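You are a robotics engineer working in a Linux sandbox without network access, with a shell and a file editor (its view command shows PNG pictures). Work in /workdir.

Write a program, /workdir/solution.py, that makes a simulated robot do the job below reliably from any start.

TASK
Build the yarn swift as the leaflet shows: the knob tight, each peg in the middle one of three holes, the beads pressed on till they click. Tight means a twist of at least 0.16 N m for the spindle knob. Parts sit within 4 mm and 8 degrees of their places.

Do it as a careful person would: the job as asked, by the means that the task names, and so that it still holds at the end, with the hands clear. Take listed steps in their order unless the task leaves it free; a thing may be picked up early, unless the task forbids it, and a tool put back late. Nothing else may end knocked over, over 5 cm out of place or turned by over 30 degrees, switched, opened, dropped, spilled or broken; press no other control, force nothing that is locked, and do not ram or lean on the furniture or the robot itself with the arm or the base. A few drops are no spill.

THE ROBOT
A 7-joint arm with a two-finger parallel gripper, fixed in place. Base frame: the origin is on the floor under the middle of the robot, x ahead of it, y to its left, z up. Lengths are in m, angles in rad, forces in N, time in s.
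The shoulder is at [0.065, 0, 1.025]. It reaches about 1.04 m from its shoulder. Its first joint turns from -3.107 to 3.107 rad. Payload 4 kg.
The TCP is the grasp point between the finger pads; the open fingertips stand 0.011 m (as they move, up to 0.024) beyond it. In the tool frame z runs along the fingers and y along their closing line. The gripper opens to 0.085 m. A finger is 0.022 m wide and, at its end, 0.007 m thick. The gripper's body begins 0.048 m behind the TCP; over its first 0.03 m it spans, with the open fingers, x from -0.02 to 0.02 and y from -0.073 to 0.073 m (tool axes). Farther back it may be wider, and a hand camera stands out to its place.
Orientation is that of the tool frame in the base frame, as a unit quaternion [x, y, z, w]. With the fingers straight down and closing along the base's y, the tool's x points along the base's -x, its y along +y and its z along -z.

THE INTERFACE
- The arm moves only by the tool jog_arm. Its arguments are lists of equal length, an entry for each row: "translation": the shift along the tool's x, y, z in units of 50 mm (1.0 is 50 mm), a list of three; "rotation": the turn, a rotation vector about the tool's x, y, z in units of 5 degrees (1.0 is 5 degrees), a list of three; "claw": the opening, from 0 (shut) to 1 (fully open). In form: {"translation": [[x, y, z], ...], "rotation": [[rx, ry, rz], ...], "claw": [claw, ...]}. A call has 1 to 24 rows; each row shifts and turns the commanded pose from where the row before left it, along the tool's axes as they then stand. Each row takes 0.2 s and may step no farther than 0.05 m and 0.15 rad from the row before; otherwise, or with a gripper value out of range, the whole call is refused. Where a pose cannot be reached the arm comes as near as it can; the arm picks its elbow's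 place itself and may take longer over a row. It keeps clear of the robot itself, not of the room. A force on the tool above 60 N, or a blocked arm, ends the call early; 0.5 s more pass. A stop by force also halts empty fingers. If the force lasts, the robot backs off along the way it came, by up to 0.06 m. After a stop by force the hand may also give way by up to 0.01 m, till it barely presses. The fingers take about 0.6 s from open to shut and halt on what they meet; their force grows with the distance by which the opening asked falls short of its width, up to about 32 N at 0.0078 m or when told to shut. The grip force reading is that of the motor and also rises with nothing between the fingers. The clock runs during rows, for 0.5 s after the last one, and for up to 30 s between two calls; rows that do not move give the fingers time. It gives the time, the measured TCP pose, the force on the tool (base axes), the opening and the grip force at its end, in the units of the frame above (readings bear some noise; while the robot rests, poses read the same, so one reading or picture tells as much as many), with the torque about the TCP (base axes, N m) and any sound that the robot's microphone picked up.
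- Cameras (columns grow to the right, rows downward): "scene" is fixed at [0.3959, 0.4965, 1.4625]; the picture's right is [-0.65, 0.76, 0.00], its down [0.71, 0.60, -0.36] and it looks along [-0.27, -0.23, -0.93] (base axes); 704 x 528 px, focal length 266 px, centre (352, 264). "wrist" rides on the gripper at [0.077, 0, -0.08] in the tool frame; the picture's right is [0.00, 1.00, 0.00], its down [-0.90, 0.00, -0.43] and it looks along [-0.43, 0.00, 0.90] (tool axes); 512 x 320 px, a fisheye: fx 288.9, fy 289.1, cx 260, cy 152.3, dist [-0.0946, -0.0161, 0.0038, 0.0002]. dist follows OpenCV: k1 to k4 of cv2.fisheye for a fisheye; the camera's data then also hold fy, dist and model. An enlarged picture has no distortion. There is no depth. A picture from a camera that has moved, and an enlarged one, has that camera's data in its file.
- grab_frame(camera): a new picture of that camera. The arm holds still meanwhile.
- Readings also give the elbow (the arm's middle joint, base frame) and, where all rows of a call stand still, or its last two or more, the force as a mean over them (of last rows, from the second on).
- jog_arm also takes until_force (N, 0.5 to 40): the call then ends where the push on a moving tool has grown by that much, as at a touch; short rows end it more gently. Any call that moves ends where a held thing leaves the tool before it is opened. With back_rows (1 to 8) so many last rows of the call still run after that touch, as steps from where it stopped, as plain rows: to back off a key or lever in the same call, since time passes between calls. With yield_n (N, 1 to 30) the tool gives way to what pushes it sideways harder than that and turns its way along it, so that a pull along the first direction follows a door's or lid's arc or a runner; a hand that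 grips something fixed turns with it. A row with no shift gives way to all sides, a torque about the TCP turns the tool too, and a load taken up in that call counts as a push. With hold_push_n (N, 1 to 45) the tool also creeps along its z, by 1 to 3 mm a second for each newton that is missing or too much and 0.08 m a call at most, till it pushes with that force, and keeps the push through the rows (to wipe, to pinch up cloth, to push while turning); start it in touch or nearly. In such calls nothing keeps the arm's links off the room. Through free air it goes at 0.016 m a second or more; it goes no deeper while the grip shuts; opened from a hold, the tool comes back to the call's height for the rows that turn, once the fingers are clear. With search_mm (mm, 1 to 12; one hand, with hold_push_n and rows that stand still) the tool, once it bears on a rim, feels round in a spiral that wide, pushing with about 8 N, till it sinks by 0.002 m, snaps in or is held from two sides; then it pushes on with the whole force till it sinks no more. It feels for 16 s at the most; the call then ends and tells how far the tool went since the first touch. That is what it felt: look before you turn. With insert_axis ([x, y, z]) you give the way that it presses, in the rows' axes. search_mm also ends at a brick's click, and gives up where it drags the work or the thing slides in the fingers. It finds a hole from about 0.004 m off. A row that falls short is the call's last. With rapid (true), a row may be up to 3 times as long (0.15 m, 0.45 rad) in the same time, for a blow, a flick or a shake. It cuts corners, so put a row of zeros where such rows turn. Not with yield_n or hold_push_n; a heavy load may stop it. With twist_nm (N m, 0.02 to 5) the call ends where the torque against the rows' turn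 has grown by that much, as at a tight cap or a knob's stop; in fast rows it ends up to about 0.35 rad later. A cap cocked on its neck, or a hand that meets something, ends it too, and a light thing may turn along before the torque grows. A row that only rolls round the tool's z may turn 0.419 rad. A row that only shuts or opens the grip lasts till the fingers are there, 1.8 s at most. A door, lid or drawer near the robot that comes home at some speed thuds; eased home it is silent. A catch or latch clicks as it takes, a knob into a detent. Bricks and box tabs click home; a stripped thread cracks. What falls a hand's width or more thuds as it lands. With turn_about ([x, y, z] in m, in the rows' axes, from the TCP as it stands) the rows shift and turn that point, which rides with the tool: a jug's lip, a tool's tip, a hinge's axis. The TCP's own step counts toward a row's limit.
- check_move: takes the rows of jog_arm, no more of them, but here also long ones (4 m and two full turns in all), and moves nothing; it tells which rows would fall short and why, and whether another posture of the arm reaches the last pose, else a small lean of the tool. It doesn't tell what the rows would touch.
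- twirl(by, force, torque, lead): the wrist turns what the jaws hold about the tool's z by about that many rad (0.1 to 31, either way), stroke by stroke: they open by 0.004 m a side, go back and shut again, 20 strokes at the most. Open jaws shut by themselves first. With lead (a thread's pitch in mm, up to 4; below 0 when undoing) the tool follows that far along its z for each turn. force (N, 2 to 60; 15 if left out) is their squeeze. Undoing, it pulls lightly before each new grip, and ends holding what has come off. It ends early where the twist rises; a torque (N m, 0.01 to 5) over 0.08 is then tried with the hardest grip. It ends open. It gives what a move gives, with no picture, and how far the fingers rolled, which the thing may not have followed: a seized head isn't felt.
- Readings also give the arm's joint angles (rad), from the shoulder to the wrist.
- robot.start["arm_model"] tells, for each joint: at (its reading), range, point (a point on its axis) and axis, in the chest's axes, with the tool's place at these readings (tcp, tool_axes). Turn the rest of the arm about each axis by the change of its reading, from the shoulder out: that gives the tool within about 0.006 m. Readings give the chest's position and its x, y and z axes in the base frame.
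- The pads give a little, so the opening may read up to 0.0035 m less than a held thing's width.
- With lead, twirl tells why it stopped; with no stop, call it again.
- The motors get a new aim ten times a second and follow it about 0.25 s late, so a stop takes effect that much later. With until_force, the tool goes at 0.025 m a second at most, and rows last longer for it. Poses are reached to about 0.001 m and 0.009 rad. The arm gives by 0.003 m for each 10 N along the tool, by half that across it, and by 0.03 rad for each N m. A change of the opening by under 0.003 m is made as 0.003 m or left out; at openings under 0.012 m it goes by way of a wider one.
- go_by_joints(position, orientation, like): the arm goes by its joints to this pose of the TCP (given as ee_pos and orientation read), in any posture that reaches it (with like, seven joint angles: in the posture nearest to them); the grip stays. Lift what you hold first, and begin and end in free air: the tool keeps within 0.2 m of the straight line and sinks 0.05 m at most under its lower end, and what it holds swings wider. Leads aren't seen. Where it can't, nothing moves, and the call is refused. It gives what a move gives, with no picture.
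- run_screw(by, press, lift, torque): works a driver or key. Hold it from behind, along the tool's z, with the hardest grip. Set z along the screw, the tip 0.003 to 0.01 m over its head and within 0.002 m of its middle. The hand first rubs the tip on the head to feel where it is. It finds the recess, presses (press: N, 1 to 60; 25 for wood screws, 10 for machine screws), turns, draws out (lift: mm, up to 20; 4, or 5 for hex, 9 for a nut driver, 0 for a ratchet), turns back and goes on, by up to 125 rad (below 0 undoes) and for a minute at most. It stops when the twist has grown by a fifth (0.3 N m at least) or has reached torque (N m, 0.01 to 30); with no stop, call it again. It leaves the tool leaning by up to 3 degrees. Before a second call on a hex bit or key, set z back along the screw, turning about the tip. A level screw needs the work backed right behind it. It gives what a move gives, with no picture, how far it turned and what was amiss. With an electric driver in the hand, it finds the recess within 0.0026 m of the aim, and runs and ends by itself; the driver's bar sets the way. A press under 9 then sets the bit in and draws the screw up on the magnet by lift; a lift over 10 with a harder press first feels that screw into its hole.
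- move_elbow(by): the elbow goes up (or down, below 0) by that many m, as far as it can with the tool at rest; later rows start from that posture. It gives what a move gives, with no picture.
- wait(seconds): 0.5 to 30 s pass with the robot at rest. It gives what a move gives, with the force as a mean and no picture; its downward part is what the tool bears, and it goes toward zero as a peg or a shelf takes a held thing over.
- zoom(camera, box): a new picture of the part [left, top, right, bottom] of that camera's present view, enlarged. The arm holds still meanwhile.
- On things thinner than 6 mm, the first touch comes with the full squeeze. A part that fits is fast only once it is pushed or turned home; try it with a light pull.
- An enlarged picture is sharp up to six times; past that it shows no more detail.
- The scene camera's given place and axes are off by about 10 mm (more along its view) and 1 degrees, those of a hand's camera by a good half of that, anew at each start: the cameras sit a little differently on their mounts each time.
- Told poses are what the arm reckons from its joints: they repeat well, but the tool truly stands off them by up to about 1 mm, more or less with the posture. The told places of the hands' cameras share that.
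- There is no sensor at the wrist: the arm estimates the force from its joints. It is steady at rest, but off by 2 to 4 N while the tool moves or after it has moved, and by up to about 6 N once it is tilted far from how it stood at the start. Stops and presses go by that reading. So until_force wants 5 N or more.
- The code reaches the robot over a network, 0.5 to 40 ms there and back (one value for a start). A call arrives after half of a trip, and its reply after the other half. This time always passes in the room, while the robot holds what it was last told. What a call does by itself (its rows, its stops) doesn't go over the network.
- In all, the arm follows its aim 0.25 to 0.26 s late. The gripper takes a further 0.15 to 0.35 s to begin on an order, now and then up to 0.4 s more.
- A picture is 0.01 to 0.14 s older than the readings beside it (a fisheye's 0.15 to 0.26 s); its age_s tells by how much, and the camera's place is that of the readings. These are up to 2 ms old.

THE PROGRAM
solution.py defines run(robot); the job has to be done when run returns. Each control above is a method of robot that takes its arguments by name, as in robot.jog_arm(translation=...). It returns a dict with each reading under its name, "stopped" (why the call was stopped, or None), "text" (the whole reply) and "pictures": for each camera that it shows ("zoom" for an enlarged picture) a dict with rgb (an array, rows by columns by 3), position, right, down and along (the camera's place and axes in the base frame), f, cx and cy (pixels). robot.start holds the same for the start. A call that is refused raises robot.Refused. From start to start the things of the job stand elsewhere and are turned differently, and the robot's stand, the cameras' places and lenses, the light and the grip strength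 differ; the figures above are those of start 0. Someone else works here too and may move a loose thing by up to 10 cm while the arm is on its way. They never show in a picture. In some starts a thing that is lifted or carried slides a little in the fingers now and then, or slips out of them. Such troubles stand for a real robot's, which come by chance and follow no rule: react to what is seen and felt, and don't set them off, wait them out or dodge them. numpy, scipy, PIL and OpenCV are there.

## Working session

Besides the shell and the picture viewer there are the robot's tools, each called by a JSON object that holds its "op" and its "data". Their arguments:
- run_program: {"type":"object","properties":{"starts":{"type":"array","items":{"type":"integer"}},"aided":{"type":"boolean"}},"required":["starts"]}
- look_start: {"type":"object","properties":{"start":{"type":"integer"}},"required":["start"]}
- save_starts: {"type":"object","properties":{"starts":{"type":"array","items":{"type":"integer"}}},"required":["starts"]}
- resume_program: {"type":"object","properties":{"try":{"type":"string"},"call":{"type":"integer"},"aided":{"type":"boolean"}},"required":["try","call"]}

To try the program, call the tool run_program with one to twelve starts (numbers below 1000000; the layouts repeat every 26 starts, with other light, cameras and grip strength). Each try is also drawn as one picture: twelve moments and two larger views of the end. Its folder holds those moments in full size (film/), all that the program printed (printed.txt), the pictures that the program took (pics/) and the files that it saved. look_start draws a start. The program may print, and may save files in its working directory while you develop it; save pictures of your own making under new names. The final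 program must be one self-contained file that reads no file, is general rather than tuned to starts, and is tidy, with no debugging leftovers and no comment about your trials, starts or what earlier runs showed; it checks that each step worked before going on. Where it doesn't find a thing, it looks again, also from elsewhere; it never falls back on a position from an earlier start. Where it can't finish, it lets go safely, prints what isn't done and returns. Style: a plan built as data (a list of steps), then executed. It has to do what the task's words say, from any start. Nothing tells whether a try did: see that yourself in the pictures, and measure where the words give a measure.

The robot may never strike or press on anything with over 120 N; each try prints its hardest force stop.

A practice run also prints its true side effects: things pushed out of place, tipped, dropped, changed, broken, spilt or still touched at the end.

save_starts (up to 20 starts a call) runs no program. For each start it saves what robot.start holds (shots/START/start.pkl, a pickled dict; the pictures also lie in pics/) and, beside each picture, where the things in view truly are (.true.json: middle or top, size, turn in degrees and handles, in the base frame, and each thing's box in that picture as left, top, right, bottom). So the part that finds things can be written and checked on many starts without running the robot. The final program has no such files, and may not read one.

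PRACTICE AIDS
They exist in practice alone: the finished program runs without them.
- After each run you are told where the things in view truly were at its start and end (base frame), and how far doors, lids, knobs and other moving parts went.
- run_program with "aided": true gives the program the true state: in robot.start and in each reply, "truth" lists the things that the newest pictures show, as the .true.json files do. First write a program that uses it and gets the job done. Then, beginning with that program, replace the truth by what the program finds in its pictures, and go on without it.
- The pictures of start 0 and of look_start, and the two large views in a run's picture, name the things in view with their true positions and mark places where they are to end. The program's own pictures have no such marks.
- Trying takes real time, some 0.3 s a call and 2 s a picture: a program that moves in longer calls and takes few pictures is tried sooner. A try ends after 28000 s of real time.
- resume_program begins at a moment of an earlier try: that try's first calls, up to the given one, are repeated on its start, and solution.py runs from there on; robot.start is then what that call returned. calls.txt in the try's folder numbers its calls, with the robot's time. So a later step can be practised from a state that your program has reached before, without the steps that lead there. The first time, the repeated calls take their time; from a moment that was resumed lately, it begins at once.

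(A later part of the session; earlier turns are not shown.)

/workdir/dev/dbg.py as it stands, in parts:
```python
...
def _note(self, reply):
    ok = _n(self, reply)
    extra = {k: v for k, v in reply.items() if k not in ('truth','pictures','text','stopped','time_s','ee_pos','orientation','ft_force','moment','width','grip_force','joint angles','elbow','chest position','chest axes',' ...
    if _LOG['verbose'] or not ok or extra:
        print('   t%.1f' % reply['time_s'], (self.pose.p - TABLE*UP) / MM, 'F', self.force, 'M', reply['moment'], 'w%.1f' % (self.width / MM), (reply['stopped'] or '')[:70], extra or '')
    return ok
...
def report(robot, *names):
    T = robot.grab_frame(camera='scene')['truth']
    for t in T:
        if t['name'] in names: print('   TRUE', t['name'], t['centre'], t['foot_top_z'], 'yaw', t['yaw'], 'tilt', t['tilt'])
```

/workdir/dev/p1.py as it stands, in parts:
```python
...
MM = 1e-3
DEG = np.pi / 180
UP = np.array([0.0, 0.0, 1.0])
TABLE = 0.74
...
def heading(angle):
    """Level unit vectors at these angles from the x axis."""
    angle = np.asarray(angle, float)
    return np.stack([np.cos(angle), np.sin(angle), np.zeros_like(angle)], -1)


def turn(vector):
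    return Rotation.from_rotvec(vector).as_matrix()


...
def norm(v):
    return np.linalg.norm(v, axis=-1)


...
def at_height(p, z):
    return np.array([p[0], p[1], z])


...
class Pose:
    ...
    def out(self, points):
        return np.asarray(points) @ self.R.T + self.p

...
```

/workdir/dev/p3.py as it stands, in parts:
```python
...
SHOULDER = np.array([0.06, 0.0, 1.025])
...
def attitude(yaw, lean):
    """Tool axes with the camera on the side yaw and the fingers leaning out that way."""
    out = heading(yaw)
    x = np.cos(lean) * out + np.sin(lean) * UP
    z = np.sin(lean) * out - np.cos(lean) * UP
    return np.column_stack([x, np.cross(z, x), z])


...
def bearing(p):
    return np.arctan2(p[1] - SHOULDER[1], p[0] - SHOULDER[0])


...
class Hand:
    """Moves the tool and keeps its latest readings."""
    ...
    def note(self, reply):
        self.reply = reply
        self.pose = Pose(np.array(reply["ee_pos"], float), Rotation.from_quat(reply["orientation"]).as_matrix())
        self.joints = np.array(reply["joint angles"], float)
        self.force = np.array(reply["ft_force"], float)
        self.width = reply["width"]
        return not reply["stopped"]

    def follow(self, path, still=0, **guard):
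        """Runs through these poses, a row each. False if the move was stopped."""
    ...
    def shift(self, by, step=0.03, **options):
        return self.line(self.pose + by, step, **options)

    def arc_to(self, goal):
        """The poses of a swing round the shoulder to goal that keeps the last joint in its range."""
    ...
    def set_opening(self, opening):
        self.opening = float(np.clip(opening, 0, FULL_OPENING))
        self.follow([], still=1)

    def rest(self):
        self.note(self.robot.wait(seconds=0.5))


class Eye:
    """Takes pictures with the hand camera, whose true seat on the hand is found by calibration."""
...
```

```bash
cd /workdir && cat runs/009_start0/printed.txt | cut -c1-220 | sed -n 1,90p
```

```text
== yarn peg
   v1 yarn peg q0.81 n116 at [570.38 197.6    5.  ] d [-0.62 -0.4   0.  ] rot [0. 0. 0.]
width 0.0139 F [ 0.5 -0.3  0.6]
F [-0.4 -1.  -1.3]
   v2 yarn peg q0.61 n94 at [308.67 329.74 105.16] d [1.16 0.23 1.78] rot [ 0.17 -0.3   0.  ]
   v2 dark arm q0.97 n153 at [362.41 500.12  62.  ] d [0.71 0.12 0.  ] rot [ 0.    0.   -0.11]
  z 1 [0.07 0.34 0.89] F [-0.7  0.   0.3] ok True
  z -1 [ 0.07  0.34 -0.21] F [-0.2 -0.3 -0.1] ok True
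  z -3 [ 0.27  0.34 -2.11] F [-2.  -1.4  0.6] ok True
  z -5 [ 0.37  0.14 -3.41] F [-1.3 -0.1  0.3] ok True
  z -7 [ 0.37 -0.06 -6.01] F [ 0.   0.  -1.1] ok True
  z -9 [ 0.57 -0.06 -8.31] F [ 0.4  0.4 -0.6] ok True
  z -11 [  0.67  -0.16 -10.71] F [-0.4  0.7 -0.1] ok True
  z -13 [  0.77   0.04 -11.41] F [-0.9 -0.1  0.3] ok True
  z -15 [  0.97   0.04 -13.71] F [ 0.  -1.5  2.5] ok True
  z -17 [  0.97   0.24 -15.41] F [ 0.2 -0.9  0.2] ok True
  z -19 [  0.87   0.04 -17.51] F [ 0.1 -0.8  1.7] ok True
  z -21 [  0.97  -0.26 -19.11] F [ 0.2 -1.6  2.8] ok True
  z -23 [  0.81   0.11 -20.02] F [-0.2 -3.4  5.2] ok True
  z -24 [  1.48  -0.34 -20.83] F [-0.6 -3.9  7.9] ok True
   v3 yarn peg q0.73 n116 at [332.23 363.08  70.38] d [-0.8  -0.15  2.38] rot [0.11 0.13 0.  ]
   TRUE swift base [0.362, 0.5, 0.794] [0.74, 0.848] 44.0 0
   TRUE dark arm [0.362, 0.5, 0.813] [0.802, 0.824] -102.0 0
   TRUE yarn peg [0.332, 0.363, 0.857] [0.807, 0.908] -179.0 0
== yarn rest disc
   v4 yarn rest disc q0.94 n80 at [ 74.28 615.52   0.  ] d [ 0.28 -0.48  0.  ] rot [0. 0. 0.]
width 0.0476 F [ 0.6 -1.5 -0.4]
F [ 0.   0.1 -0.2]
   v5 yarn rest disc q0.96 n74 at [296.66 315.2  191.26] d [-0.33 -0.03  0.35] rot [ 0.08  0.01 -0.  ]
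   v5 yarn peg q0.89 n116 at [332.19 362.78  70.38] d [-0.04 -0.3   0.  ] rot [ 0.36 -0.38  0.  ]
  z -9 [-0.04 -0.63 -9.03] F [ 1.4 -1.2  0.1] ok True
  z -21 [  0.14   1.24 -20.64] F [ 0.7 -0.5  3.5] ok True
  z -33 [ -0.28   0.08 -33.75] F [ 0.9 -0.7  1.9] ok True
  z -45 [  0.19  -0.12 -44.84] F [2.9 1.1 1.1] ok True
  z -57 [  0.01  -0.43 -56.52] F [ 0.9  1.2 -0.4] ok True
  z -69 [  0.1    0.03 -69.35] F [ 1.6 -0.6  1.4] ok True
  z -81 [ -0.46  -0.56 -81.24] F [ 0.2 -0.7  0.8] ok True
  z -86 [ -0.21   1.56 -85.63] F [ 1.  -1.9  0.2] ok True
   v6 yarn rest disc q0.65 n80 at [331.61 363.16  84.36] d [-0.14  1.19 -2.02] rot [-0.3   2.24 -0.  ]
   TRUE swift base [0.362, 0.5, 0.794] [0.74, 0.848] 44.0 0
   TRUE dark arm [0.362, 0.5, 0.813] [0.802, 0.824] -102.0 0
   TRUE yarn rest disc [0.332, 0.363, 0.829] [0.824, 0.834] -90.0 0
== peg bead
   v7 peg bead q0.75 n60 at [205.09 775.74   0.  ] d [ 0.09 -0.26  0.  ] rot [0. 0. 0.]
width 0.0216 F [0.  1.8 0. ]
F [ 0.7  0.1 -1.7]
   v8 peg bead q0.87 n45 at [304.61 325.97 191.91] d [0.2  0.2  0.11] rot [ 1.41 -1.52 -0.01]
   v8 yarn peg q0.85 n116 at [331.83 363.16  70.38] d [-0.36  0.37 -0.  ] rot [-0.05  0.03 -0.  ]
  z 1 [ 0.1  -0.07  0.59] F [-0.3  0.1  2.4] ok True
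  z -1 [ 0.08 -0.34 -1.52] F [ 0.7 -0.8  2.4] ok True
  z -3 [ 0.1  -0.27 -3.51] F [0.7 0.9 1. ] ok True
  z -5 [ 0.2  -0.27 -4.71] F [0.3 0.6 1. ] ok True
  z -7 [ 0.   -0.57 -7.01] F [1.6 0.  1.4] ok True
  z -9 [-0.22 -0.64 -9.62] F [ 0.2 -1.   2. ] ok True
  z -11 [ -0.2   -0.57 -11.51] F [ 0.9 -1.4  1.8] ok True
  z -13 [ -0.2   -0.47 -13.31] F [ 0.7 -1.3  1.1] ok True
  z -15 [ -0.2   -0.27 -14.61] F [-0.2 -2.3  3.2] ok True
  z -17 [ -0.27  -0.5  -15.3 ] F [-0.5 -2.8  4.6] ok True
  z -19 [ -0.12  -0.46 -15.7 ] F [-0.6 -3.   6.5] ok True
  z -20 [  0.65  -0.29 -16.49] F [-1.2 -2.5  8.4] ok True
   v9 peg bead q0.97 n68 at [331.41 363.05 162.22] d [-0.04  0.62  2.84] rot [-0.22  0.73  0.  ]
   TRUE swift base [0.362, 0.5, 0.794] [0.74, 0.848] 44.0 0
   TRUE dark arm [0.362, 0.5, 0.813] [0.802, 0.824] -102.0 0
   TRUE peg bead [0.331, 0.363, 0.91] [0.9, 0.921] 170.0 0
w 0.0332
0 yaw -65.3 [0.05, 0.12, 0.59] 0.0332
1 yaw -66.9 [0.11, 0.17, 0.54] 0.0332
2 yaw -68.5 [0.17, 0.0, 0.47] 0.0332
3 yaw -69.9 [0.31, 0.08, 0.49] 0.0332
4 yaw -70.6 [0.41, -0.01, 0.7] 0.0332
5 yaw -72.2 [0.28, -0.1, 0.79] 0.0337
6 yaw -78.2 [0.38, -0.21, 0.86] 0.0337
7 yaw -84.7 [0.26, -0.3, 0.59] 0.034
8 yaw -90.9 [0.02, -0.06, 0.59] 0.0337
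9 yaw -96.8 [0.29, -0.14, 0.5] 0.0337
10 yaw -102.3 [0.06, -0.14, 0.81] 0.0337
11 yaw -108.4 [0.13, -0.34, 0.73] 0.0337
12 yaw -114.7 [0.29, -0.33, 0.65] 0.034
13 yaw -120.8 [0.05, -0.45, 0.5] 0.0337
14 yaw -126.9 [-0.05, -0.4, 0.44] 0.0337
15 yaw -132.1 [0.25, -0.11, 0.75] 0.0337
```

View /workdir/runs/009_start0/v009.jpg

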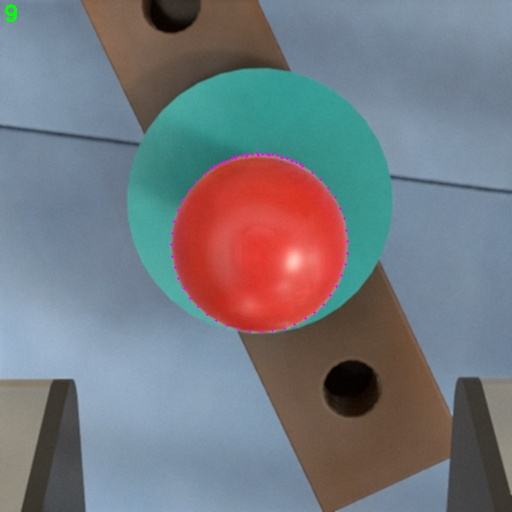

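```bash
cd /workdir && cat > dev/e7.py <<'EOF'
def run(robot):
    S = dict(robot.start); S['pictures'] = robot.grab_frame(camera='wrist')['pictures']; r = robot.wait(seconds=.5); S.update({k: v for k, v in r.items() if k != 'pictures'}); robot.start.update(S)
    h = Hand(robot); e = Eye(h); h.opening = 0
    m = np.array([-0.67,0.06,-3.53,7.09,-0.21,4.41]) / 1e3; e.correction = Pose(m[:3], turn(m[3:])); e.bias = np.array([.5,.7,.4]) * MM
    print(r['text']); z0 = h.pose.p[2]
    def T():
        for x in robot.grab_frame(camera='scene')['truth']:
            if x['centre'][2] > .8 and x['name'] in ('peg bead', 'dark arm', 'yarn peg') or x['name'] == 'swift base': print('   TRUE', x['name'], x['centre'], x['foot_top_z'], x['yaw'], x['tilt'])
    for i in range(16):
        r = robot.jog_arm(translation=[(h.pose.R.T @ (-.001 * UP) / .05).tolist(), [0,0,0], [0,0,0], [0,0,0]], rotation=[[0,0,0]]*4, claw=[0]*4); h.note(r)
        print(i, 'dz %.2f' % ((h.pose.p[2] - z0) / MM), h.force, r.get('mean force'), r['moment'], h.width, repr(r['text'].split('chest axes')[-1][55:250]))
        if i % 3 == 2: T()
        if h.force[2] > 35: break
    T()
    h.shift(.004 * UP, .001); print(h.force)
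    h.set_opening(.04); h.shift(.05 * UP, .01); T()
EOF
cat dev/p1.py dev/p2.py dev/p3.py dev/dbg.py dev/e7.py > solution.py
```

```text
(no output)
```

{"op": "resume_program", "data": {"try": "009_start0", "call": 288, "aided": true}}

```text
start 0: the program ran to its end; ended at 563 s after 28 calls; force stops 0; side effects: none; picture: runs/010_start0/film.png
truly, at the start (base frame, m): swift base middle [0.361, 0.499, 0.794], turned 44.0 degrees; ball bearing middle [0.427, 0.255, 0.745], turned 151.0 degrees; thrust washer middle [0.475, 0.172, 0.744], turned 26.0 degrees; brass collar middle [0.431, 0.381, 0.746], turned -102.0 degrees; pale arm middle [0.242, 0.42, 0.751], turned -42.0 degrees; dark arm middle [0.168, 0.381, 0.751], turned -42.0 degrees; yarn peg middle [0.571, 0.198, 0.795], turned 159.0 degrees; yarn rest disc middle [0.28, 0.619, 0.745], turned 57.0 degrees; yarn peg middle [0.589, 0.245, 0.795], turned 159.0 degrees; yarn rest disc middle [0.183, 0.705, 0.745], turned -26.0 degrees; yarn peg middle [0.618, 0.18, 0.795], turned 159.0 degrees; yarn rest disc middle [0.233, 0.546, 0.745], turned 42.0 degrees; yarn peg middle [0.636, 0.227, 0.795], turned 159.0 degrees; yarn rest disc middle [0.074, 0.616, 0.745], turned -55.0 degrees; spindle knob middle [0.485, 0.331, 0.749], turned -41.0 degrees; peg bead middle [0.154, 0.608, 0.75], turned 49.0 degrees
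truly, at the end (base frame, m): swift base middle [0.362, 0.5, 0.794], turned 44.0 degrees; brass collar middle [0.362, 0.5, 0.83], turned -76.0 degrees; pale arm middle [0.362, 0.5, 0.813], turned 168.0 degrees; dark arm middle [0.362, 0.5, 0.813], turned -103.0 degrees; yarn peg middle [0.33, 0.364, 0.857], turned -180.0 degrees; yarn rest disc middle [0.28, 0.619, 0.745], turned 57.0 degrees; yarn peg middle [0.589, 0.245, 0.795], turned 159.0 degrees; yarn rest disc middle [0.183, 0.705, 0.745], turned -26.0 degrees; yarn peg middle [0.618, 0.18, 0.795], turned 159.0 degrees; yarn rest disc middle [0.233, 0.546, 0.745], turned 42.0 degrees; yarn peg middle [0.636, 0.227, 0.795], turned 159.0 degrees; yarn rest disc middle [0.331, 0.365, 0.829], turned -91.0 degrees; spindle knob middle [0.362, 0.5, 0.846], turned -19.0 degrees; peg bead middle [0.154, 0.608, 0.75], turned 49.0 degrees; peg bead middle [0.33, 0.364, 0.909], turned 168.0 degrees; peg bead middle [0.114, 0.68, 0.75], turned -112.0 degrees
2.10 [-0.1 -2.1 13.7] [-0.15, -2.11, 13.79] [0.29, -0.08, 0.12] 0.0216 '.0002, 1.0]]\nstops so far: 1, the hardest at 64 N'
   t548.0 [330.4 360.6 180.1] F [ 0.8 -2.4 12.6] M [0.44, 0.01, 0.17] w21.6  {'heard': 'snap'}
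8 dz -2.90 [ 0.8 -2.4 12.6] [0.52, -2.32, 13.17] [0.44, 0.01, 0.17] 0.0216 '.0002, 1.0]]\nheard: snap\nstops so far: 1, the hardest at 64 N'
   TRUE swift base [0.362, 0.5, 0.794] [0.74, 0.848] 44.0 0
   TRUE dark arm [0.362, 0.5, 0.813] [0.793, 0.834] -103.0 3
   TRUE yarn peg [0.332, 0.364, 0.851] [0.801, 0.902] -179.0 1
   TRUE peg bead [0.333, 0.364, 0.903] [0.893, 0.914] 170.0 1
9 dz -3.10 [ 0.8 -2.8 13.7] [0.76, -2.8, 13.69] [0.43, 0.04, 0.19] 0.0216 '.0002, 1.0]]\nstops so far: 1, the hardest at 64 N'
10 dz -3.40 [ 0.4 -1.3 15.1] [0.37, -1.65, 15.16] [0.26, -0.12, 0.06] 0.0216 '.0002, 1.0]]\nstops so far: 1, the hardest at 64 N'
11 dz -3.90 [ 1.1 -1.1 17.1] [1.08, -1.13, 17.06] [0.14, -0.07, 0.09] 0.0216 '.0002, 1.0]]\nstops so far: 1, the hardest at 64 N'
   TRUE swift base [0.362, 0.5, 0.794] [0.74, 0.848] 44.0 0
   TRUE dark arm [0.362, 0.5, 0.813] [0.792, 0.834] -103.0 3
   TRUE yarn peg [0.332, 0.364, 0.851] [0.8, 0.902] -180.0 2
   TRUE peg bead [0.333, 0.365, 0.903] [0.892, 0.914] 169.0 2
12 dz -4.50 [ 1.2 -0.9 18.6] [1.07, -0.94, 18.41] [0.06, -0.03, 0.13] 0.0216 '.0002, 1.0]]\nstops so far: 1, the hardest at 64 N'
13 dz -4.70 [ 1.  -1.  19.5] [0.9, -0.98, 19.57] [0.05, -0.04, 0.13] 0.0216 '.0003, 1.0]]\nstops so far: 1, the hardest at 64 N'
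14 dz -5.10 [ 1.3 -1.  20.8] [1.27, -0.98, 20.44] [0.08, 0.02, 0.17] 0.0216 '.0003, 1.0]]\nstops so far: 1, the hardest at 64 N'
   TRUE swift base [0.362, 0.5, 0.794] [0.74, 0.848] 44.0 0
   TRUE dark arm [0.362, 0.5, 0.813] [0.792, 0.835] -103.0 3
   TRUE yarn peg [0.332, 0.364, 0.851] [0.8, 0.901] 179.0 2
   TRUE peg bead [0.334, 0.365, 0.902] [0.891, 0.913] 167.0 2
15 dz -5.10 [ 1.3 -1.2 20.5] [1.23, -1.15, 20.83] [0.07, 0.02, 0.17] 0.0216 '.0003, 1.0]]\nstops so far: 1, the hardest at 64 N'
   TRUE swift base [0.362, 0.5, 0.794] [0.74, 0.848] 44.0 0
   TRUE dark arm [0.362, 0.5, 0.813] [0.792, 0.835] -103.0 3
   TRUE yarn peg [0.332, 0.364, 0.85] [0.8, 0.901] 179.0 2
   TRUE peg bead [0.334, 0.365, 0.902] [0.891, 0.913] 167.0 2
[ 1.5 -0.6 16.3]
   TRUE swift base [0.362, 0.5, 0.794] [0.74, 0.848] 44.0 0
   TRUE dark arm [0.362, 0.5, 0.813] [0.802, 0.824] -103.0 0
   TRUE yarn peg [0.33, 0.364, 0.857] [0.807, 0.908] -180.0 0
   TRUE peg bead [0.33, 0.364, 0.909] [0.899, 0.919] 168.0 0
```

```bash
cd /workdir && cat runs/010_start0/printed.txt | cut -c1-200 | sed -n 1,50p
```

```text
time_s: 536.0
ee_pos: [0.329, 0.3595, 0.923]
orientation: [0.879, 0.435, 0.176, -0.089]
ft_force: [-0.5, -2.9, 4.6]
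mean force: [-0.53, -2.83, 4.52]
moment: [0.49, -0.18, 0.26]
width: 0.0216
grip_force: 31.9
joint angles: [0.606, 0.288, -0.391, 2.091, 0.316, 0.4, -0.309]
elbow: [0.1599, 0.0619, 1.4289]
chest position: [-0.0001, 0.0001, 1.0249]
chest axes: [[1.0, 0.0, 0.0], [0.0, 1.0, 0.0001], [0.0, -0.0001, 1.0]]
stops so far: 1, the hardest at 64 N
0 dz -0.40 [-0.6 -3.2  6.1] [-0.64, -3.22, 6.15] [0.5, -0.16, 0.26] 0.0216 '.0001, 1.0]]\nstops so far: 1, the hardest at 64 N'
1 dz -0.40 [-0.6 -3.3  6.1] [-0.65, -3.23, 6.1] [0.5, -0.15, 0.27] 0.0216 '.0001, 1.0]]\nstops so far: 1, the hardest at 64 N'
2 dz -0.90 [-0.2 -3.1  8.3] [-0.32, -3.13, 8.24] [0.46, -0.08, 0.25] 0.0216 '.0001, 1.0]]\nstops so far: 1, the hardest at 64 N'
   TRUE swift base [0.362, 0.5, 0.794] [0.74, 0.848] 44.0 0
   TRUE dark arm [0.362, 0.5, 0.813] [0.794, 0.832] -103.0 2
   TRUE yarn peg [0.332, 0.363, 0.852] [0.802, 0.903] -179.0 1
   TRUE peg bead [0.332, 0.363, 0.905] [0.894, 0.916] 170.0 2
3 dz -1.20 [-0.2 -2.6  9. ] [-0.32, -2.63, 9.04] [0.38, -0.12, 0.26] 0.0216 '.0001, 1.0]]\nstops so far: 1, the hardest at 64 N'
4 dz -1.30 [-0.2 -2.7  9.4] [-0.33, -2.6, 9.36] [0.39, -0.1, 0.27] 0.0216 '.0001, 1.0]]\nstops so far: 1, the hardest at 64 N'
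5 dz -1.70 [-0.1 -2.4 10.9] [0.01, -2.59, 10.77] [0.36, -0.11, 0.25] 0.0216 '.0001, 1.0]]\nstops so far: 1, the hardest at 64 N'
   TRUE swift base [0.362, 0.5, 0.794] [0.74, 0.848] 44.0 0
   TRUE dark arm [0.362, 0.5, 0.813] [0.793, 0.833] -103.0 3
   TRUE yarn peg [0.332, 0.363, 0.852] [0.801, 0.902] -179.0 1
   TRUE peg bead [0.333, 0.364, 0.904] [0.894, 0.915] 170.0 2
6 dz -2.00 [ 0.4 -2.4 12.4] [0.23, -2.38, 12.56] [0.3, 0.0, 0.24] 0.0216 '.0002, 1.0]]\nstops so far: 1, the hardest at 64 N'
7 dz -2.10 [-0.1 -2.1 13.7] [-0.15, -2.11, 13.79] [0.29, -0.08, 0.12] 0.0216 '.0002, 1.0]]\nstops so far: 1, the hardest at 64 N'
   t548.0 [330.4 360.6 180.1] F [ 0.8 -2.4 12.6] M [0.44, 0.01, 0.17] w21.6  {'heard': 'snap'}
8 dz -2.90 [ 0.8 -2.4 12.6] [0.52, -2.32, 13.17] [0.44, 0.01, 0.17] 0.0216 '.0002, 1.0]]\nheard: snap\nstops so far: 1, the hardest at 64 N'
   TRUE swift base [0.362, 0.5, 0.794] [0.74, 0.848] 44.0 0
   TRUE dark arm [0.362, 0.5, 0.813] [0.793, 0.834] -103.0 3
   TRUE yarn peg [0.332, 0.364, 0.851] [0.801, 0.902] -179.0 1
   TRUE peg bead [0.333, 0.364, 0.903] [0.893, 0.914] 170.0 1
9 dz -3.10 [ 0.8 -2.8 13.7] [0.76, -2.8, 13.69] [0.43, 0.04, 0.19] 0.0216 '.0002, 1.0]]\nstops so far: 1, the hardest at 64 N'
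10 dz -3.40 [ 0.4 -1.3 15.1] [0.37, -1.65, 15.16] [0.26, -0.12, 0.06] 0.0216 '.0002, 1.0]]\nstops so far: 1, the hardest at 64 N'
11 dz -3.90 [ 1.1 -1.1 17.1] [1.08, -1.13, 17.06] [0.14, -0.07, 0.09] 0.0216 '.0002, 1.0]]\nstops so far: 1, the hardest at 64 N'
   TRUE swift base [0.362, 0.5, 0.794] [0.74, 0.848] 44.0 0
   TRUE dark arm [0.362, 0.5, 0.813] [0.792, 0.834] -103.0 3
   TRUE yarn peg [0.332, 0.364, 0.851] [0.8, 0.902] -180.0 2
   TRUE peg bead [0.333, 0.365, 0.903] [0.892, 0.914] 169.0 2
12 dz -4.50 [ 1.2 -0.9 18.6] [1.07, -0.94, 18.41] [0.06, -0.03, 0.13] 0.0216 '.0002, 1.0]]\nstops so far: 1, the hardest at 64 N'
13 dz -4.70 [ 1.  -1.  19.5] [0.9, -0.98, 19.57] [0.05, -0.04, 0.13] 0.0216 '.0003, 1.0]]\nstops so far: 1, the hardest at 64 N'
14 dz -5.10 [ 1.3 -1.  20.8] [1.27, -0.98, 20.44] [0.08, 0.02, 0.17] 0.0216 '.0003, 1.0]]\nstops so far: 1, the hardest at 64 N'
   TRUE swift base [0.362, 0.5, 0.794] [0.74, 0.848] 44.0 0
   TRUE dark arm [0.362, 0.5, 0.813] [0.792, 0.835] -103.0 3
   TRUE yarn peg [0.332, 0.364, 0.851] [0.8, 0.901] 179.0 2
   TRUE peg bead [0.334, 0.365, 0.902] [0.891, 0.913] 167.0 2
15 dz -5.10 [ 1.3 -1.2 20.5] [1.23, -1.15, 20.83] [0.07, 0.02, 0.17] 0.0216 '.0003, 1.0]]\nstops so far: 1, the hardest at 64 N'
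```

```bash
cd /workdir && cat dev/mont.py dev/vis0.py | head -80; python3 dev/mont.py tmp/m.png 3 600 $(for i in 1 2 3 4 5 6 7 8 9 10 11 12; do echo shots/$i/pics/000_scene.png; done); cat dev/t1.py; for r in 003_start1 004_start0 005_start0 006_start0; do ls runs/$r/pics | wc -l; done
```

```text
import sys
from PIL import Image
def mont(files, out, cols=3, size=None):
    ims=[Image.open(f).convert('RGB') if isinstance(f,str) else Image.fromarray(f) for f in files]
    if size: ims=[im.resize((size,int(im.height*size/im.width)),Image.LANCZOS) for im in ims]
    w=max(i.width for i in ims); h=max(i.height for i in ims)
    W=Image.new('RGB',(w*cols,h*((len(ims)+cols-1)//cols)))
    for k,im in enumerate(ims): W.paste(im,((k%cols)*w,(k//cols)*h))
    W.save(out)
if __name__=='__main__':
    mont(sys.argv[4:], sys.argv[1], int(sys.argv[2]), int(sys.argv[3]) or None)
import numpy as np, cv2, pickle
from scipy.spatial.transform import Rotation as Rot
from scipy.optimize import least_squares
UP=np.array([0,0,1.0])
class View:
    def __init__(s, pic, mount=np.zeros(6)):
        s.pic=pic; s.rgb=np.asarray(pic['rgb'])
        s.told=Rot.from_matrix(np.column_stack([pic['right'],pic['down'],pic['along']])).as_matrix()
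        s.remount(mount); s._g={}
    def remount(s,m):
        s.eye=np.asarray(s.pic['position'])+s.told@m[:3]; s.axes=s.told@Rot.from_rotvec(m[3:]).as_matrix()
    def project(s,P):
        c=s.pic; d=(np.asarray(P)-s.eye)@s.axes; x,y,z=d[...,0],d[...,1],d[...,2]
        if c.get('model')=='fisheye':
            r=np.hypot(x,y)+1e-12; t=np.arctan2(r,z); k=c['dist']; t2=t*t
            g=t*(1+t2*(k[0]+t2*(k[1]+t2*(k[2]+t2*k[3]))))/r
        else: g=1/np.maximum(z,1e-6)
        return np.stack([c['cx']+c['f']*g*x,c['cy']+c.get('fy',c['f'])*g*y],-1)
    def grad(s,sig):
        if sig not in s._g:
            im=cv2.GaussianBlur(np.sqrt(s.rgb.astype(np.float32))*16,(0,0),sig)
            s._g[sig]=(cv2.Sobel(im,-1,1,0)/8*sig,cv2.Sobel(im,-1,0,1)/8*sig)
        return s._g[sig]
def sample(im,uv):
    uv=np.asarray(uv,np.float32)
    return cv2.remap(im,uv[...,0]-OFF,uv[...,1]-OFF,cv2.INTER_LINEAR,borderMode=cv2.BORDER_CONSTANT)
OFF=np.float32(0.0)
def circle(c,r,n=72):
    a=np.arange(n)*2*np.pi/n; e=np.stack([np.cos(a),np.sin(a),0*a],1)
    return c+r*e, np.cross(UP,e)
def normals(v,P,T):
    uv=v.project(P); t=v.project(P+1e-4*T)-uv; t/=np.linalg.norm(t,axis=-1,keepdims=True)+1e-12
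    return uv,np.stack([t[...,1],-t[...,0]],-1)
def search(v,P,T,reach,sig=1.5):
    uv,n=normals(v,P,T); c=P.mean(0); J=(v.project(c+np.eye(3)[:2]*1e-3)-v.project(c))*1e3
    step=sig/np.linalg.norm(J,axis=1).max(); k=int(reach/step)
    G=np.stack(np.meshgrid(*[np.arange(-k,k+1)*step]*2),-1).reshape(-1,2); G=G[np.hypot(*G.T)<=reach]
    gx,gy=v.grad(sig); S=[]
    for i in range(0,len(G),8000):
        q=uv[None]+(G[i:i+8000]@J)[:,None]; a,b=sample(gx,q),sample(gy,q)
        e=np.linalg.norm(a*n[:,:1]+b*n[:,1:],axis=-1)-np.linalg.norm(a*n[:,1:]-b*n[:,:1],axis=-1)
        S.append(np.tanh(e/12).mean(1))
    S=np.concatenate(S); i=S.argmax(); return np.r_[G[i],0],S[i]
def edges(v,P,T,w,sig=1.0):
    uv,n=normals(v,P,T); o=np.arange(-w-.5,w+.51,.5); q=uv[:,None]+o[None,:,None]*n[:,None]
    gx,gy=v.grad(sig); m=np.linalg.norm(sample(gx,q)*n[:,None,:1]+sample(gy,q)*n[:,None,1:],axis=-1)
    pk=(m[:,1:-1]>=m[:,:-2])&(m[:,1:-1]>m[:,2:])
    i=(pk*m[:,1:-1]*np.exp(-(o[1:-1]/w)**2)).argmax(1)+1; k=np.arange(len(P))
    a,b,c=m[k,i-1],m[k,i],m[k,i+1]; ok=pk[k,i-1]&(b>2.5)
    d=o[i]+.25*(a-c)/np.minimum(a-2*b+c,-1e-6)*ok
    return uv+d[:,None]*n,n,ok,b
def refine(v,model,x,ws=(4,3,2,2)):
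    x=np.array(x,float)
    for w in ws:
        P,T=model(x); E,n,ok,b=edges(v,P,T,w)
        f=lambda y:((v.project(model(y)[0])-E)*n).sum(1)[ok]
        x=least_squares(f,x,loss='cauchy',f_scale=0.5,x_scale=1e-3).x
    r=f(x); return x,(np.abs(r)<1).sum()/len(P),np.median(np.abs(r))
def draw(v,P,k=1):
    im=cv2.resize(v.rgb,None,fx=k,fy=k,interpolation=cv2.INTER_CUBIC)
    for u in v.project(P): cv2.circle(im,tuple(np.round((u+.5)*k-.5).astype(int).tolist()),1,(255,0,255),-1)
    return im
def cat(*L): return np.vstack([l[0] for l in L]),np.vstack([l[1] for l in L])
import sys; sys.path.insert(0,'dev')
from vis0 import *; from mont import mont
np.set_printoptions(precision=2,suppress=True,linewidth=150)
S=pickle.load(open('runs/005_start0/shots.pkl','rb'))
c=np.array([.475,.172,.749]); V=[View(s) for s in S]
ring=lambda c,r=.025,h=.0052: cat(circle(c,r),circle(c,h,36))
obs=[]
for v in V:
    d,s=search(v,*ring(c),0.015); x,q,res=refine(v,lambda x:ring(np.r_[x[:2],c[2]],x[2],x[3]),np.r_[(c+d)[:2],.025,.0052],ws=(6,4,3,2))
    obs.append(v.project(np.r_[x[:2],c[2]])); print(v.rgb.shape,v.pic['f'],'%.2f %.2f %.2f'%(s,q,res),(x[:2]-c[:2])*1e3,x[2:]*1e3)
for zfree in (0,1):
    def f(p):
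        r=[]
        for v,o in zip(V,obs):
            v.remount(p[:6]); X=np.r_[p[6:8],p[8] if zfree else c[2]]; r.append((v.project(X)-o)/v.pic['f']*np.linalg.norm(v.eye-X)*1e3)
        return np.concatenate(r)
    sol=least_squares(f,np.r_[np.zeros(6),c],x_scale=1e-3); print(sol.x*1e3); print(sol.fun.reshape(-1,2).T, sol.fun.std())
    if not zfree: m=sol.x[:6]
for v in V:
    v.remount(m); x,q,res=refine(v,lambda x:ring(np.r_[x[:2],c[2]],x[2],x[3]),np.r_[sol.x[6:8],.025,.0052],ws=(6,4,3,2)); print(x[2:]*1e3,end=' ')
print(repr(m*1e3))
for s,v in list(zip(S,V))[:3]: print((s['R'].T@v.told*1e3), s['R'].T@(s['position']-s['p'])*1e3)
mont([v.rgb for v in V[:8]],'tmp/m.png',4,380)
28
46
32
50
```

View /workdir/tmp/m.png

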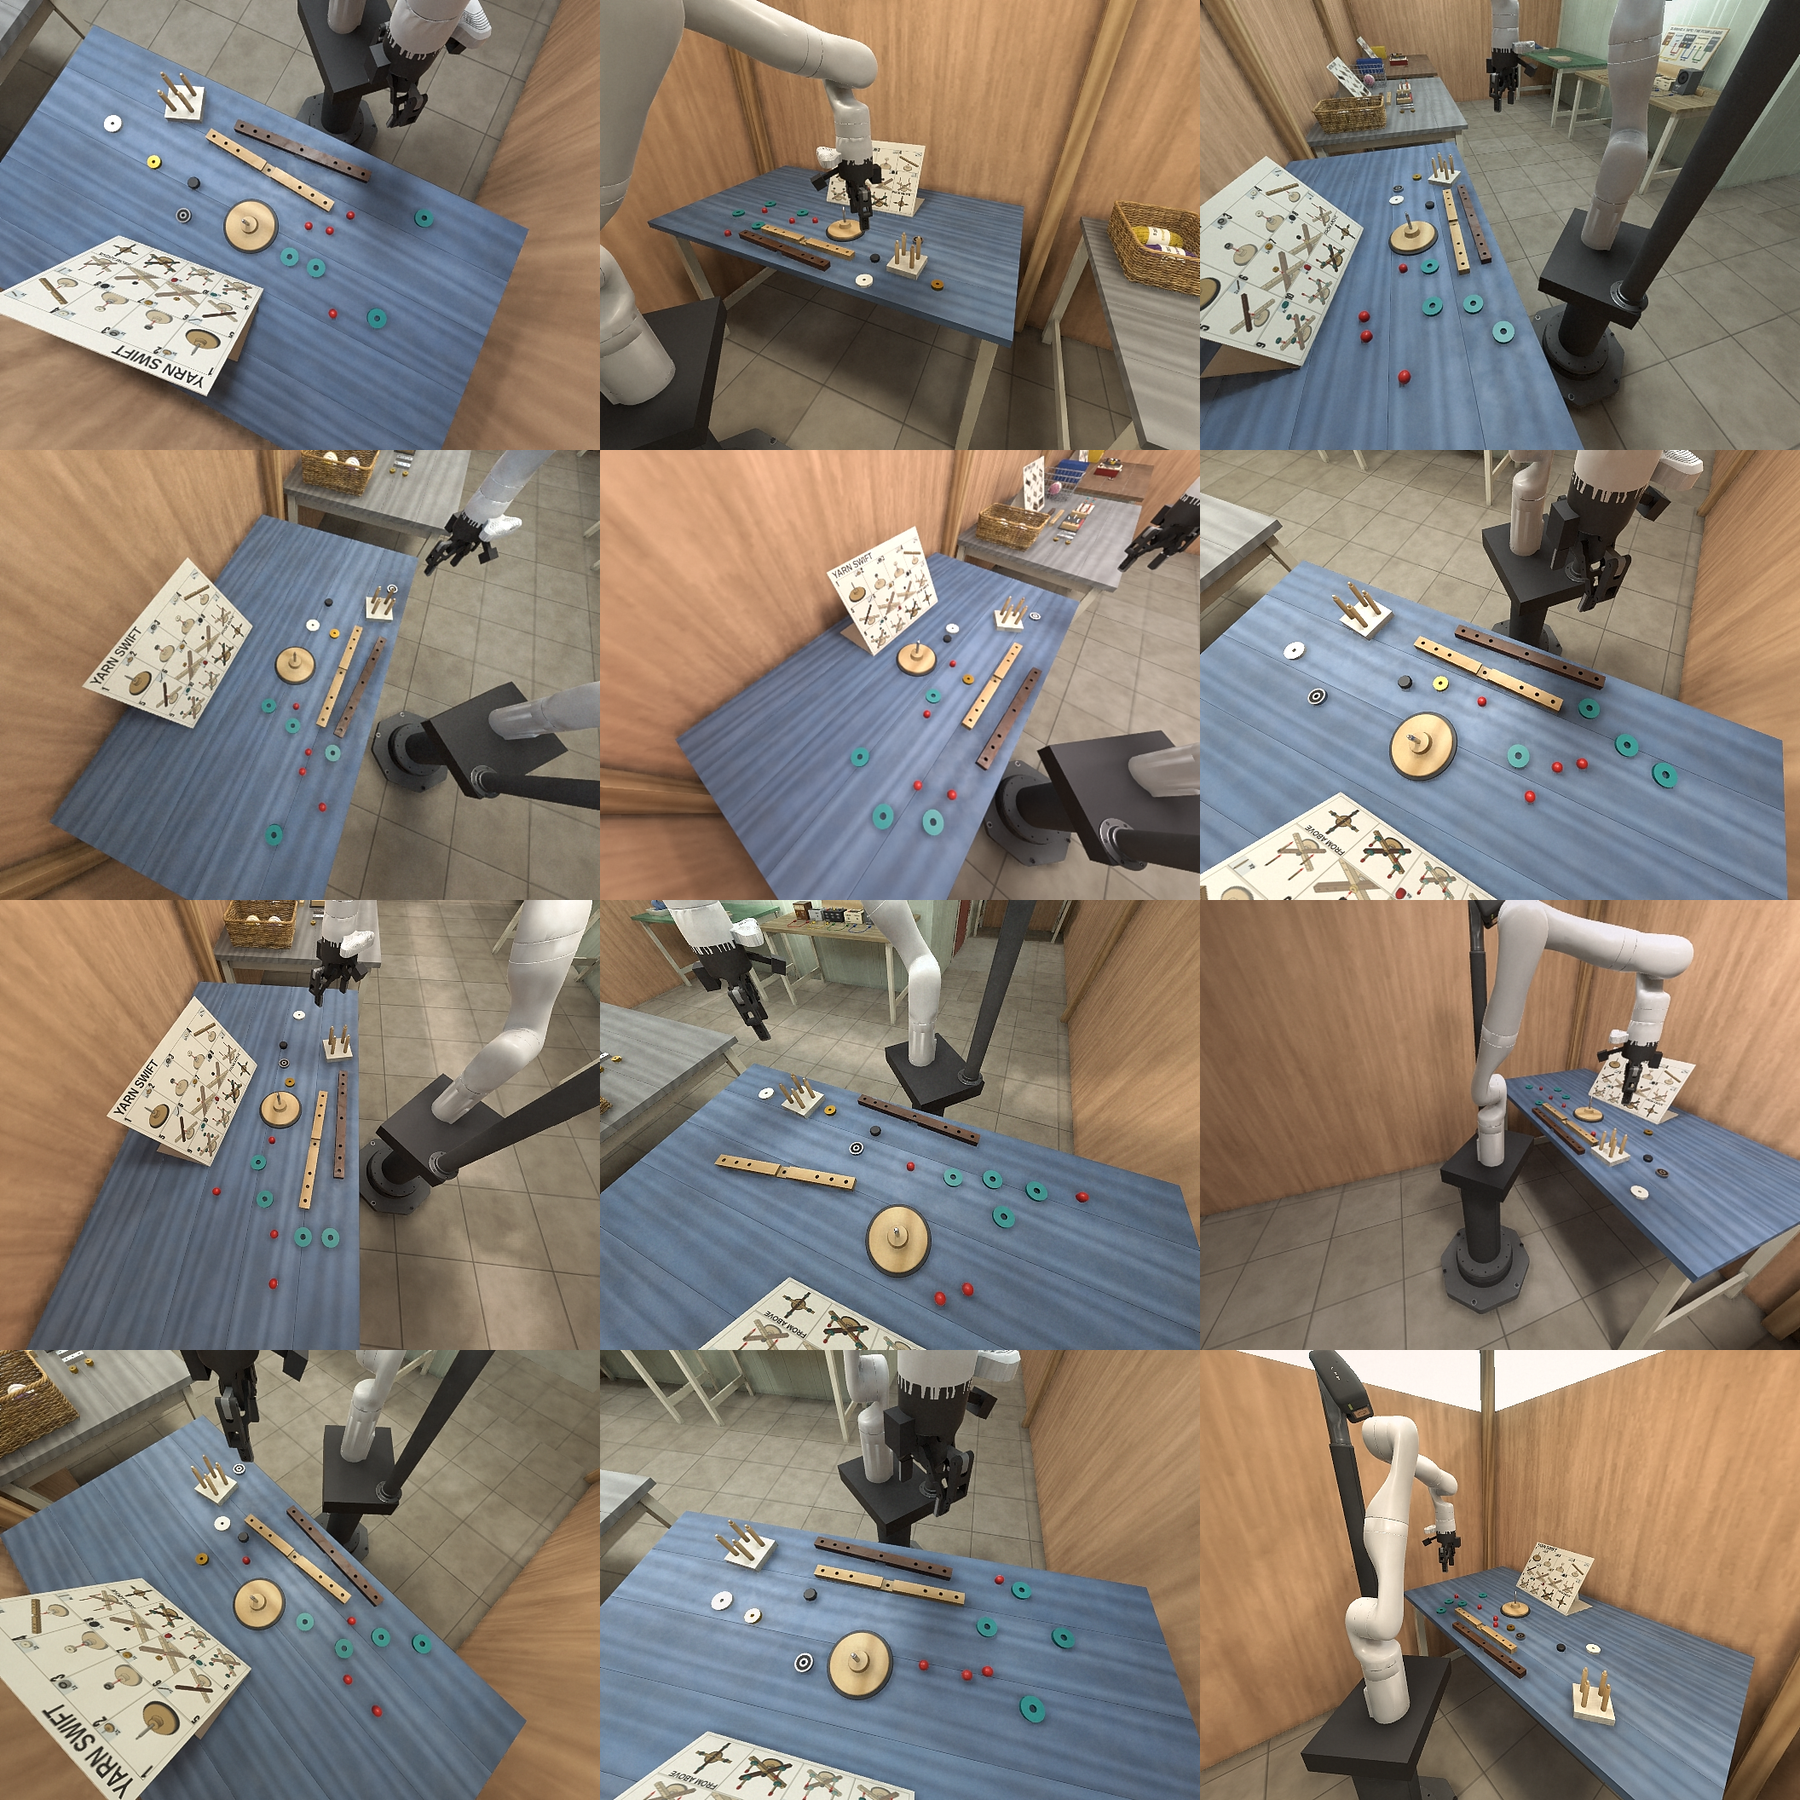

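```bash
cd /workdir && cat dev/e1.py | head -40; ls runs/003_start1/pics/*.png runs/004_start0/pics/*.png | tr '\n' ' '; python3 - <<'EOF'
import pickle, numpy as np
for i in range(13):
    s=pickle.load(open(f'shots/{i}/start.pkl','rb')); w=s['pictures']['wrist']; c=s['pictures']['scene']
    print(i, s['ee_pos'], s['orientation'], np.round(s['joint angles'],2), 'f',round(w['f']), w['rgb'].shape, 'scene', np.round(c['position'],2), s['chest position'])
EOF
python3 dev/mont.py tmp/m.png 3 512 $(ls runs/003_start1/pics/*wrist.png | head -9)
```

```text
def run(robot):
    a = Arm(robot); S = robot.start
    print(type(S['truth']), str(S['truth'])[:300])
    base = np.array(truth(S,'swift base')[0]['centre'])
    def view(P, yaw, h, ks, back=0.03):
        R = down(yaw)
        p = np.array([P[0],P[1],P[2]+h]) - back*R[:,0]
        a.go([a.p[0],a.p[1],max(a.p[2],0.95)])
        a.go([p[0],p[1],max(p[2],0.95)], R)
        a.go(p,R,still=1); a.go(p,R,still=1)
        r=a.frame()
        for k in ks:
            z=a.zoom(P,k); print({k:v for k,v in z.items() if k!='rgb'}, z['rgb'].shape)
    az=np.arctan2(base[1],base[0]-.06)
    yaw=az+2.2
    view([base[0],base[1],0.82], yaw, 0.06, [2,4], back=-0.03)
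    for n in ('ball bearing','thrust washer','brass collar','spindle knob','yarn peg','pale arm','dark arm','peg bead','yarn rest disc'):
        c=np.array(truth(S,n)[0]['centre']); az=np.arctan2(c[1],c[0]-.06)
        view(c, az+2.0, 0.09, [2 if n=='yarn peg' else 4], back=-0.03)
    a.save()
runs/003_start1/pics/000_scene.png runs/003_start1/pics/000_wrist.png runs/003_start1/pics/001_zoom.png runs/003_start1/pics/002_zoom.png runs/003_start1/pics/003_zoom.png runs/003_start1/pics/004_zoom.png runs/003_start1/pics/005_zoom.png runs/003_start1/pics/006_zoom.png runs/003_start1/pics/007_zoom.png runs/003_start1/pics/008_zoom.png runs/003_start1/pics/009_zoom.png runs/003_start1/pics/010_zoom.png runs/003_start1/pics/011_zoom.png runs/003_start1/pics/012_zoom.png runs/004_start0/pics/000_scene.png runs/004_start0/pics/000_wrist.png runs/004_start0/pics/006_wrist.png runs/004_start0/pics/007_zoom.png runs/004_start0/pics/008_zoom.png runs/004_start0/pics/014_wrist.png runs/004_start0/pics/015_zoom.png runs/004_start0/pics/021_wrist.png runs/004_start0/pics/022_zoom.png runs/004_start0/pics/028_wrist.png runs/004_start0/pics/029_zoom.png runs/004_start0/pics/034_wrist.png runs/004_start0/pics/035_zoom.png runs/004_start0/pics/041_wrist.png runs/004_start0/pics/042_zoom.png runs/004_start0/pics/048_wrist.png runs/004_start0/pics/049_zoom.png runs/004_start0/pics/055_wrist.png runs/004_start0/pics/056_zoom.png runs/004_start0/pics/062_wrist.png runs/004_start0/pics/063_zoom.png runs/004_start0/pics/069_wrist.png runs/004_start0/pics/070_zoom.png 0 [-0.0247, 0.3754, 1.0744] [0.0, 1.0, 0.0, 0.0] [ 1.49  0.2  -0.37  1.56  0.07  1.4   1.27] f 289 (320, 512, 3) scene [0.4  0.5  1.46] [-0.0001, 0.0001, 1.0249]
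1 [0.1722, 0.4227, 1.0212] [0.0, 1.0, 0.001, 0.0] [ 1.31  0.33  0.    1.54 -0.    1.27  1.84] f 289 (320, 512, 3) scene [0.4  0.65 1.46] [-0.0001, -0.0, 1.0247]
2 [0.5376, 0.0791, 0.9883] [0.0, 1.0, -0.001, 0.0] [-0.38  0.64 -0.96  1.42  0.53  1.35  2.54] f 289 (320, 512, 3) scene [ 0.4  -0.49  1.31] [0.0001, 0.0001, 1.0246]
3 [0.4445, -0.1173, 1.0577] [0.0, 1.0, 0.0, 0.0] [ 0.05  0.23  0.45  1.57 -0.1   1.36 -2.73] f 289 (320, 512, 3) scene [0.06 0.64 1.31] [-0.0002, -0.0, 1.0248]
4 [0.5379, 0.0768, 0.9904] [0.0, 1.0, 0.0, 0.0] [-0.38  0.64 -0.96  1.42  0.52  1.35  2.55] f 289 (320, 512, 3) scene [0.22 0.65 1.46] [0.0, -0.0, 1.0249]
5 [0.5378, -0.0768, 1.0266] [0.0, 1.0, 0.0, 0.0] [ 0.28  0.49  0.73  1.38 -0.32  1.39 -2.7 ] f 289 (320, 512, 3) scene [0.06 0.65 1.3 ] [0.0001, -0.0, 1.0249]
6 [0.1865, 0.4202, 1.0182] [0.0, 1.0, 0.0, 0.0] [1.28 0.34 0.   1.54 0.   1.27 1.87] f 289 (320, 512, 3) scene [0.4  0.64 1.3 ] [-0.0, 0.0, 1.025]
7 [0.4893, 0.1844, 1.0228] [0.001, 1.0, 0.0, 0.0] [-0.02  0.48 -0.68  1.41  0.3   1.35  2.47] f 289 (320, 512, 3) scene [0.06 0.65 1.46] [-0.0002, 0.0001, 1.0249]
8 [0.504, 0.0856, 1.0446] [0.0, 1.0, 0.0, 0.0] [-0.46  0.58 -1.13  1.4   0.52  1.48  2.49] f 289 (320, 512, 3) scene [0.4  0.64 1.3 ] [0.0, 0.0001, 1.0247]
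9 [0.4566, 0.0577, 1.0534] [0.0, 1.0, 0.0, 0.002] [-0.62  0.42 -1.12  1.55  0.38  1.41  2.62] f 289 (320, 512, 3) scene [ 0.39 -0.64  1.31] [-0.0, 0.0, 1.0246]
10 [0.327, 0.3235, 1.0562] [0.001, 1.0, 0.0, 0.0] [ 0.85  0.27 -0.04  1.51  0.01  1.36  2.25] f 289 (320, 512, 3) scene [0.22 0.65 1.3 ] [-0.0001, 0.0, 1.0246]
11 [0.2102, 0.43, 1.0513] [0.0, 1.0, 0.0, 0.0] [ 1.23  0.36  0.    1.4  -0.    1.38  1.91] f 289 (320, 512, 3) scene [0.4  0.64 1.3 ] [0.0, 0.0001, 1.0247]
12 [0.107, 0.4476, 1.0102] [-0.001, 1.0, 0.001, 0.001] [ 1.42  0.37 -0.07  1.52  0.03  1.25  1.65] f 289 (320, 512, 3) scene [ 0.4  -0.49  1.31] [0.0001, 0.0001, 1.0247]
```

View /workdir/tmp/m.png

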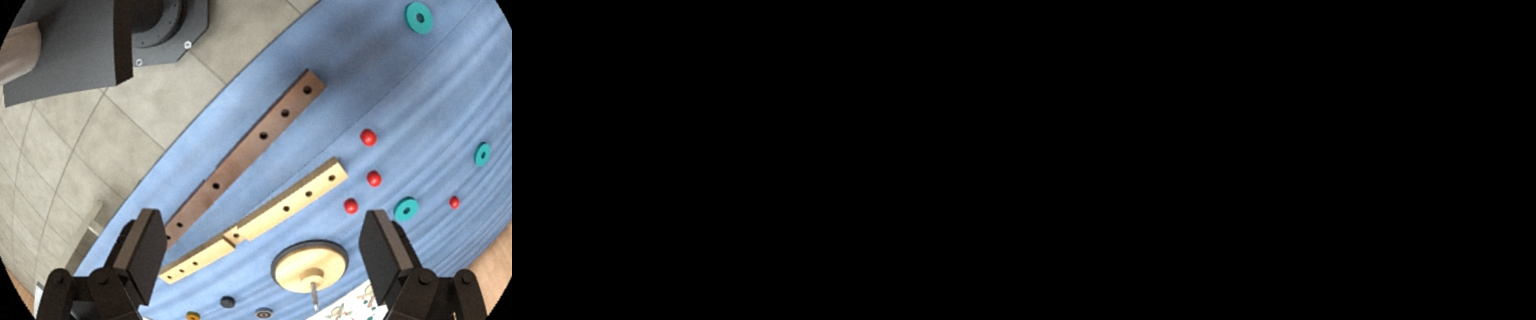

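```bash
cd /workdir && cat > dev/e8.py <<'EOF'
def run(robot):
    import pickle
    h = Hand(robot); e = Eye(h); out = []
    plan = [(.44, 25, a) for a in (0, 30, 60, 90)] + [(.62, 40, a) for a in (90, 60, 30, 0)]
    if bearing(h.pose.p) > 45 * DEG: plan = [(r, l, 90 - a) for r, l, a in plan]
    for r, lean, a in plan:
        R = attitude(a * DEG, lean * DEG)
        cam = at_height(SHOULDER + r * heading(a * DEG), TABLE + .38)
        goal = Pose(cam - R @ e.seat.p, R)
        h.follow(h.arc_to(goal)); h.rest()
        g = robot.grab_frame(camera='wrist')
        out.append(dict(pic=g['pictures']['wrist'], truth=g['truth'], p=h.pose.p, R=h.pose.R, width=h.width, joints=h.joints))
        print(a, 'miss %.1f' % (norm(h.pose.p - goal.p) / MM), h.joints, h.reply['time_s'])
    pickle.dump(dict(start=dict(robot.start), views=out), open('survey.pkl', 'wb'))
EOF
cat dev/p1.py dev/p2.py dev/p3.py dev/dbg.py dev/e8.py > solution.py
```

```text
(no output)
```

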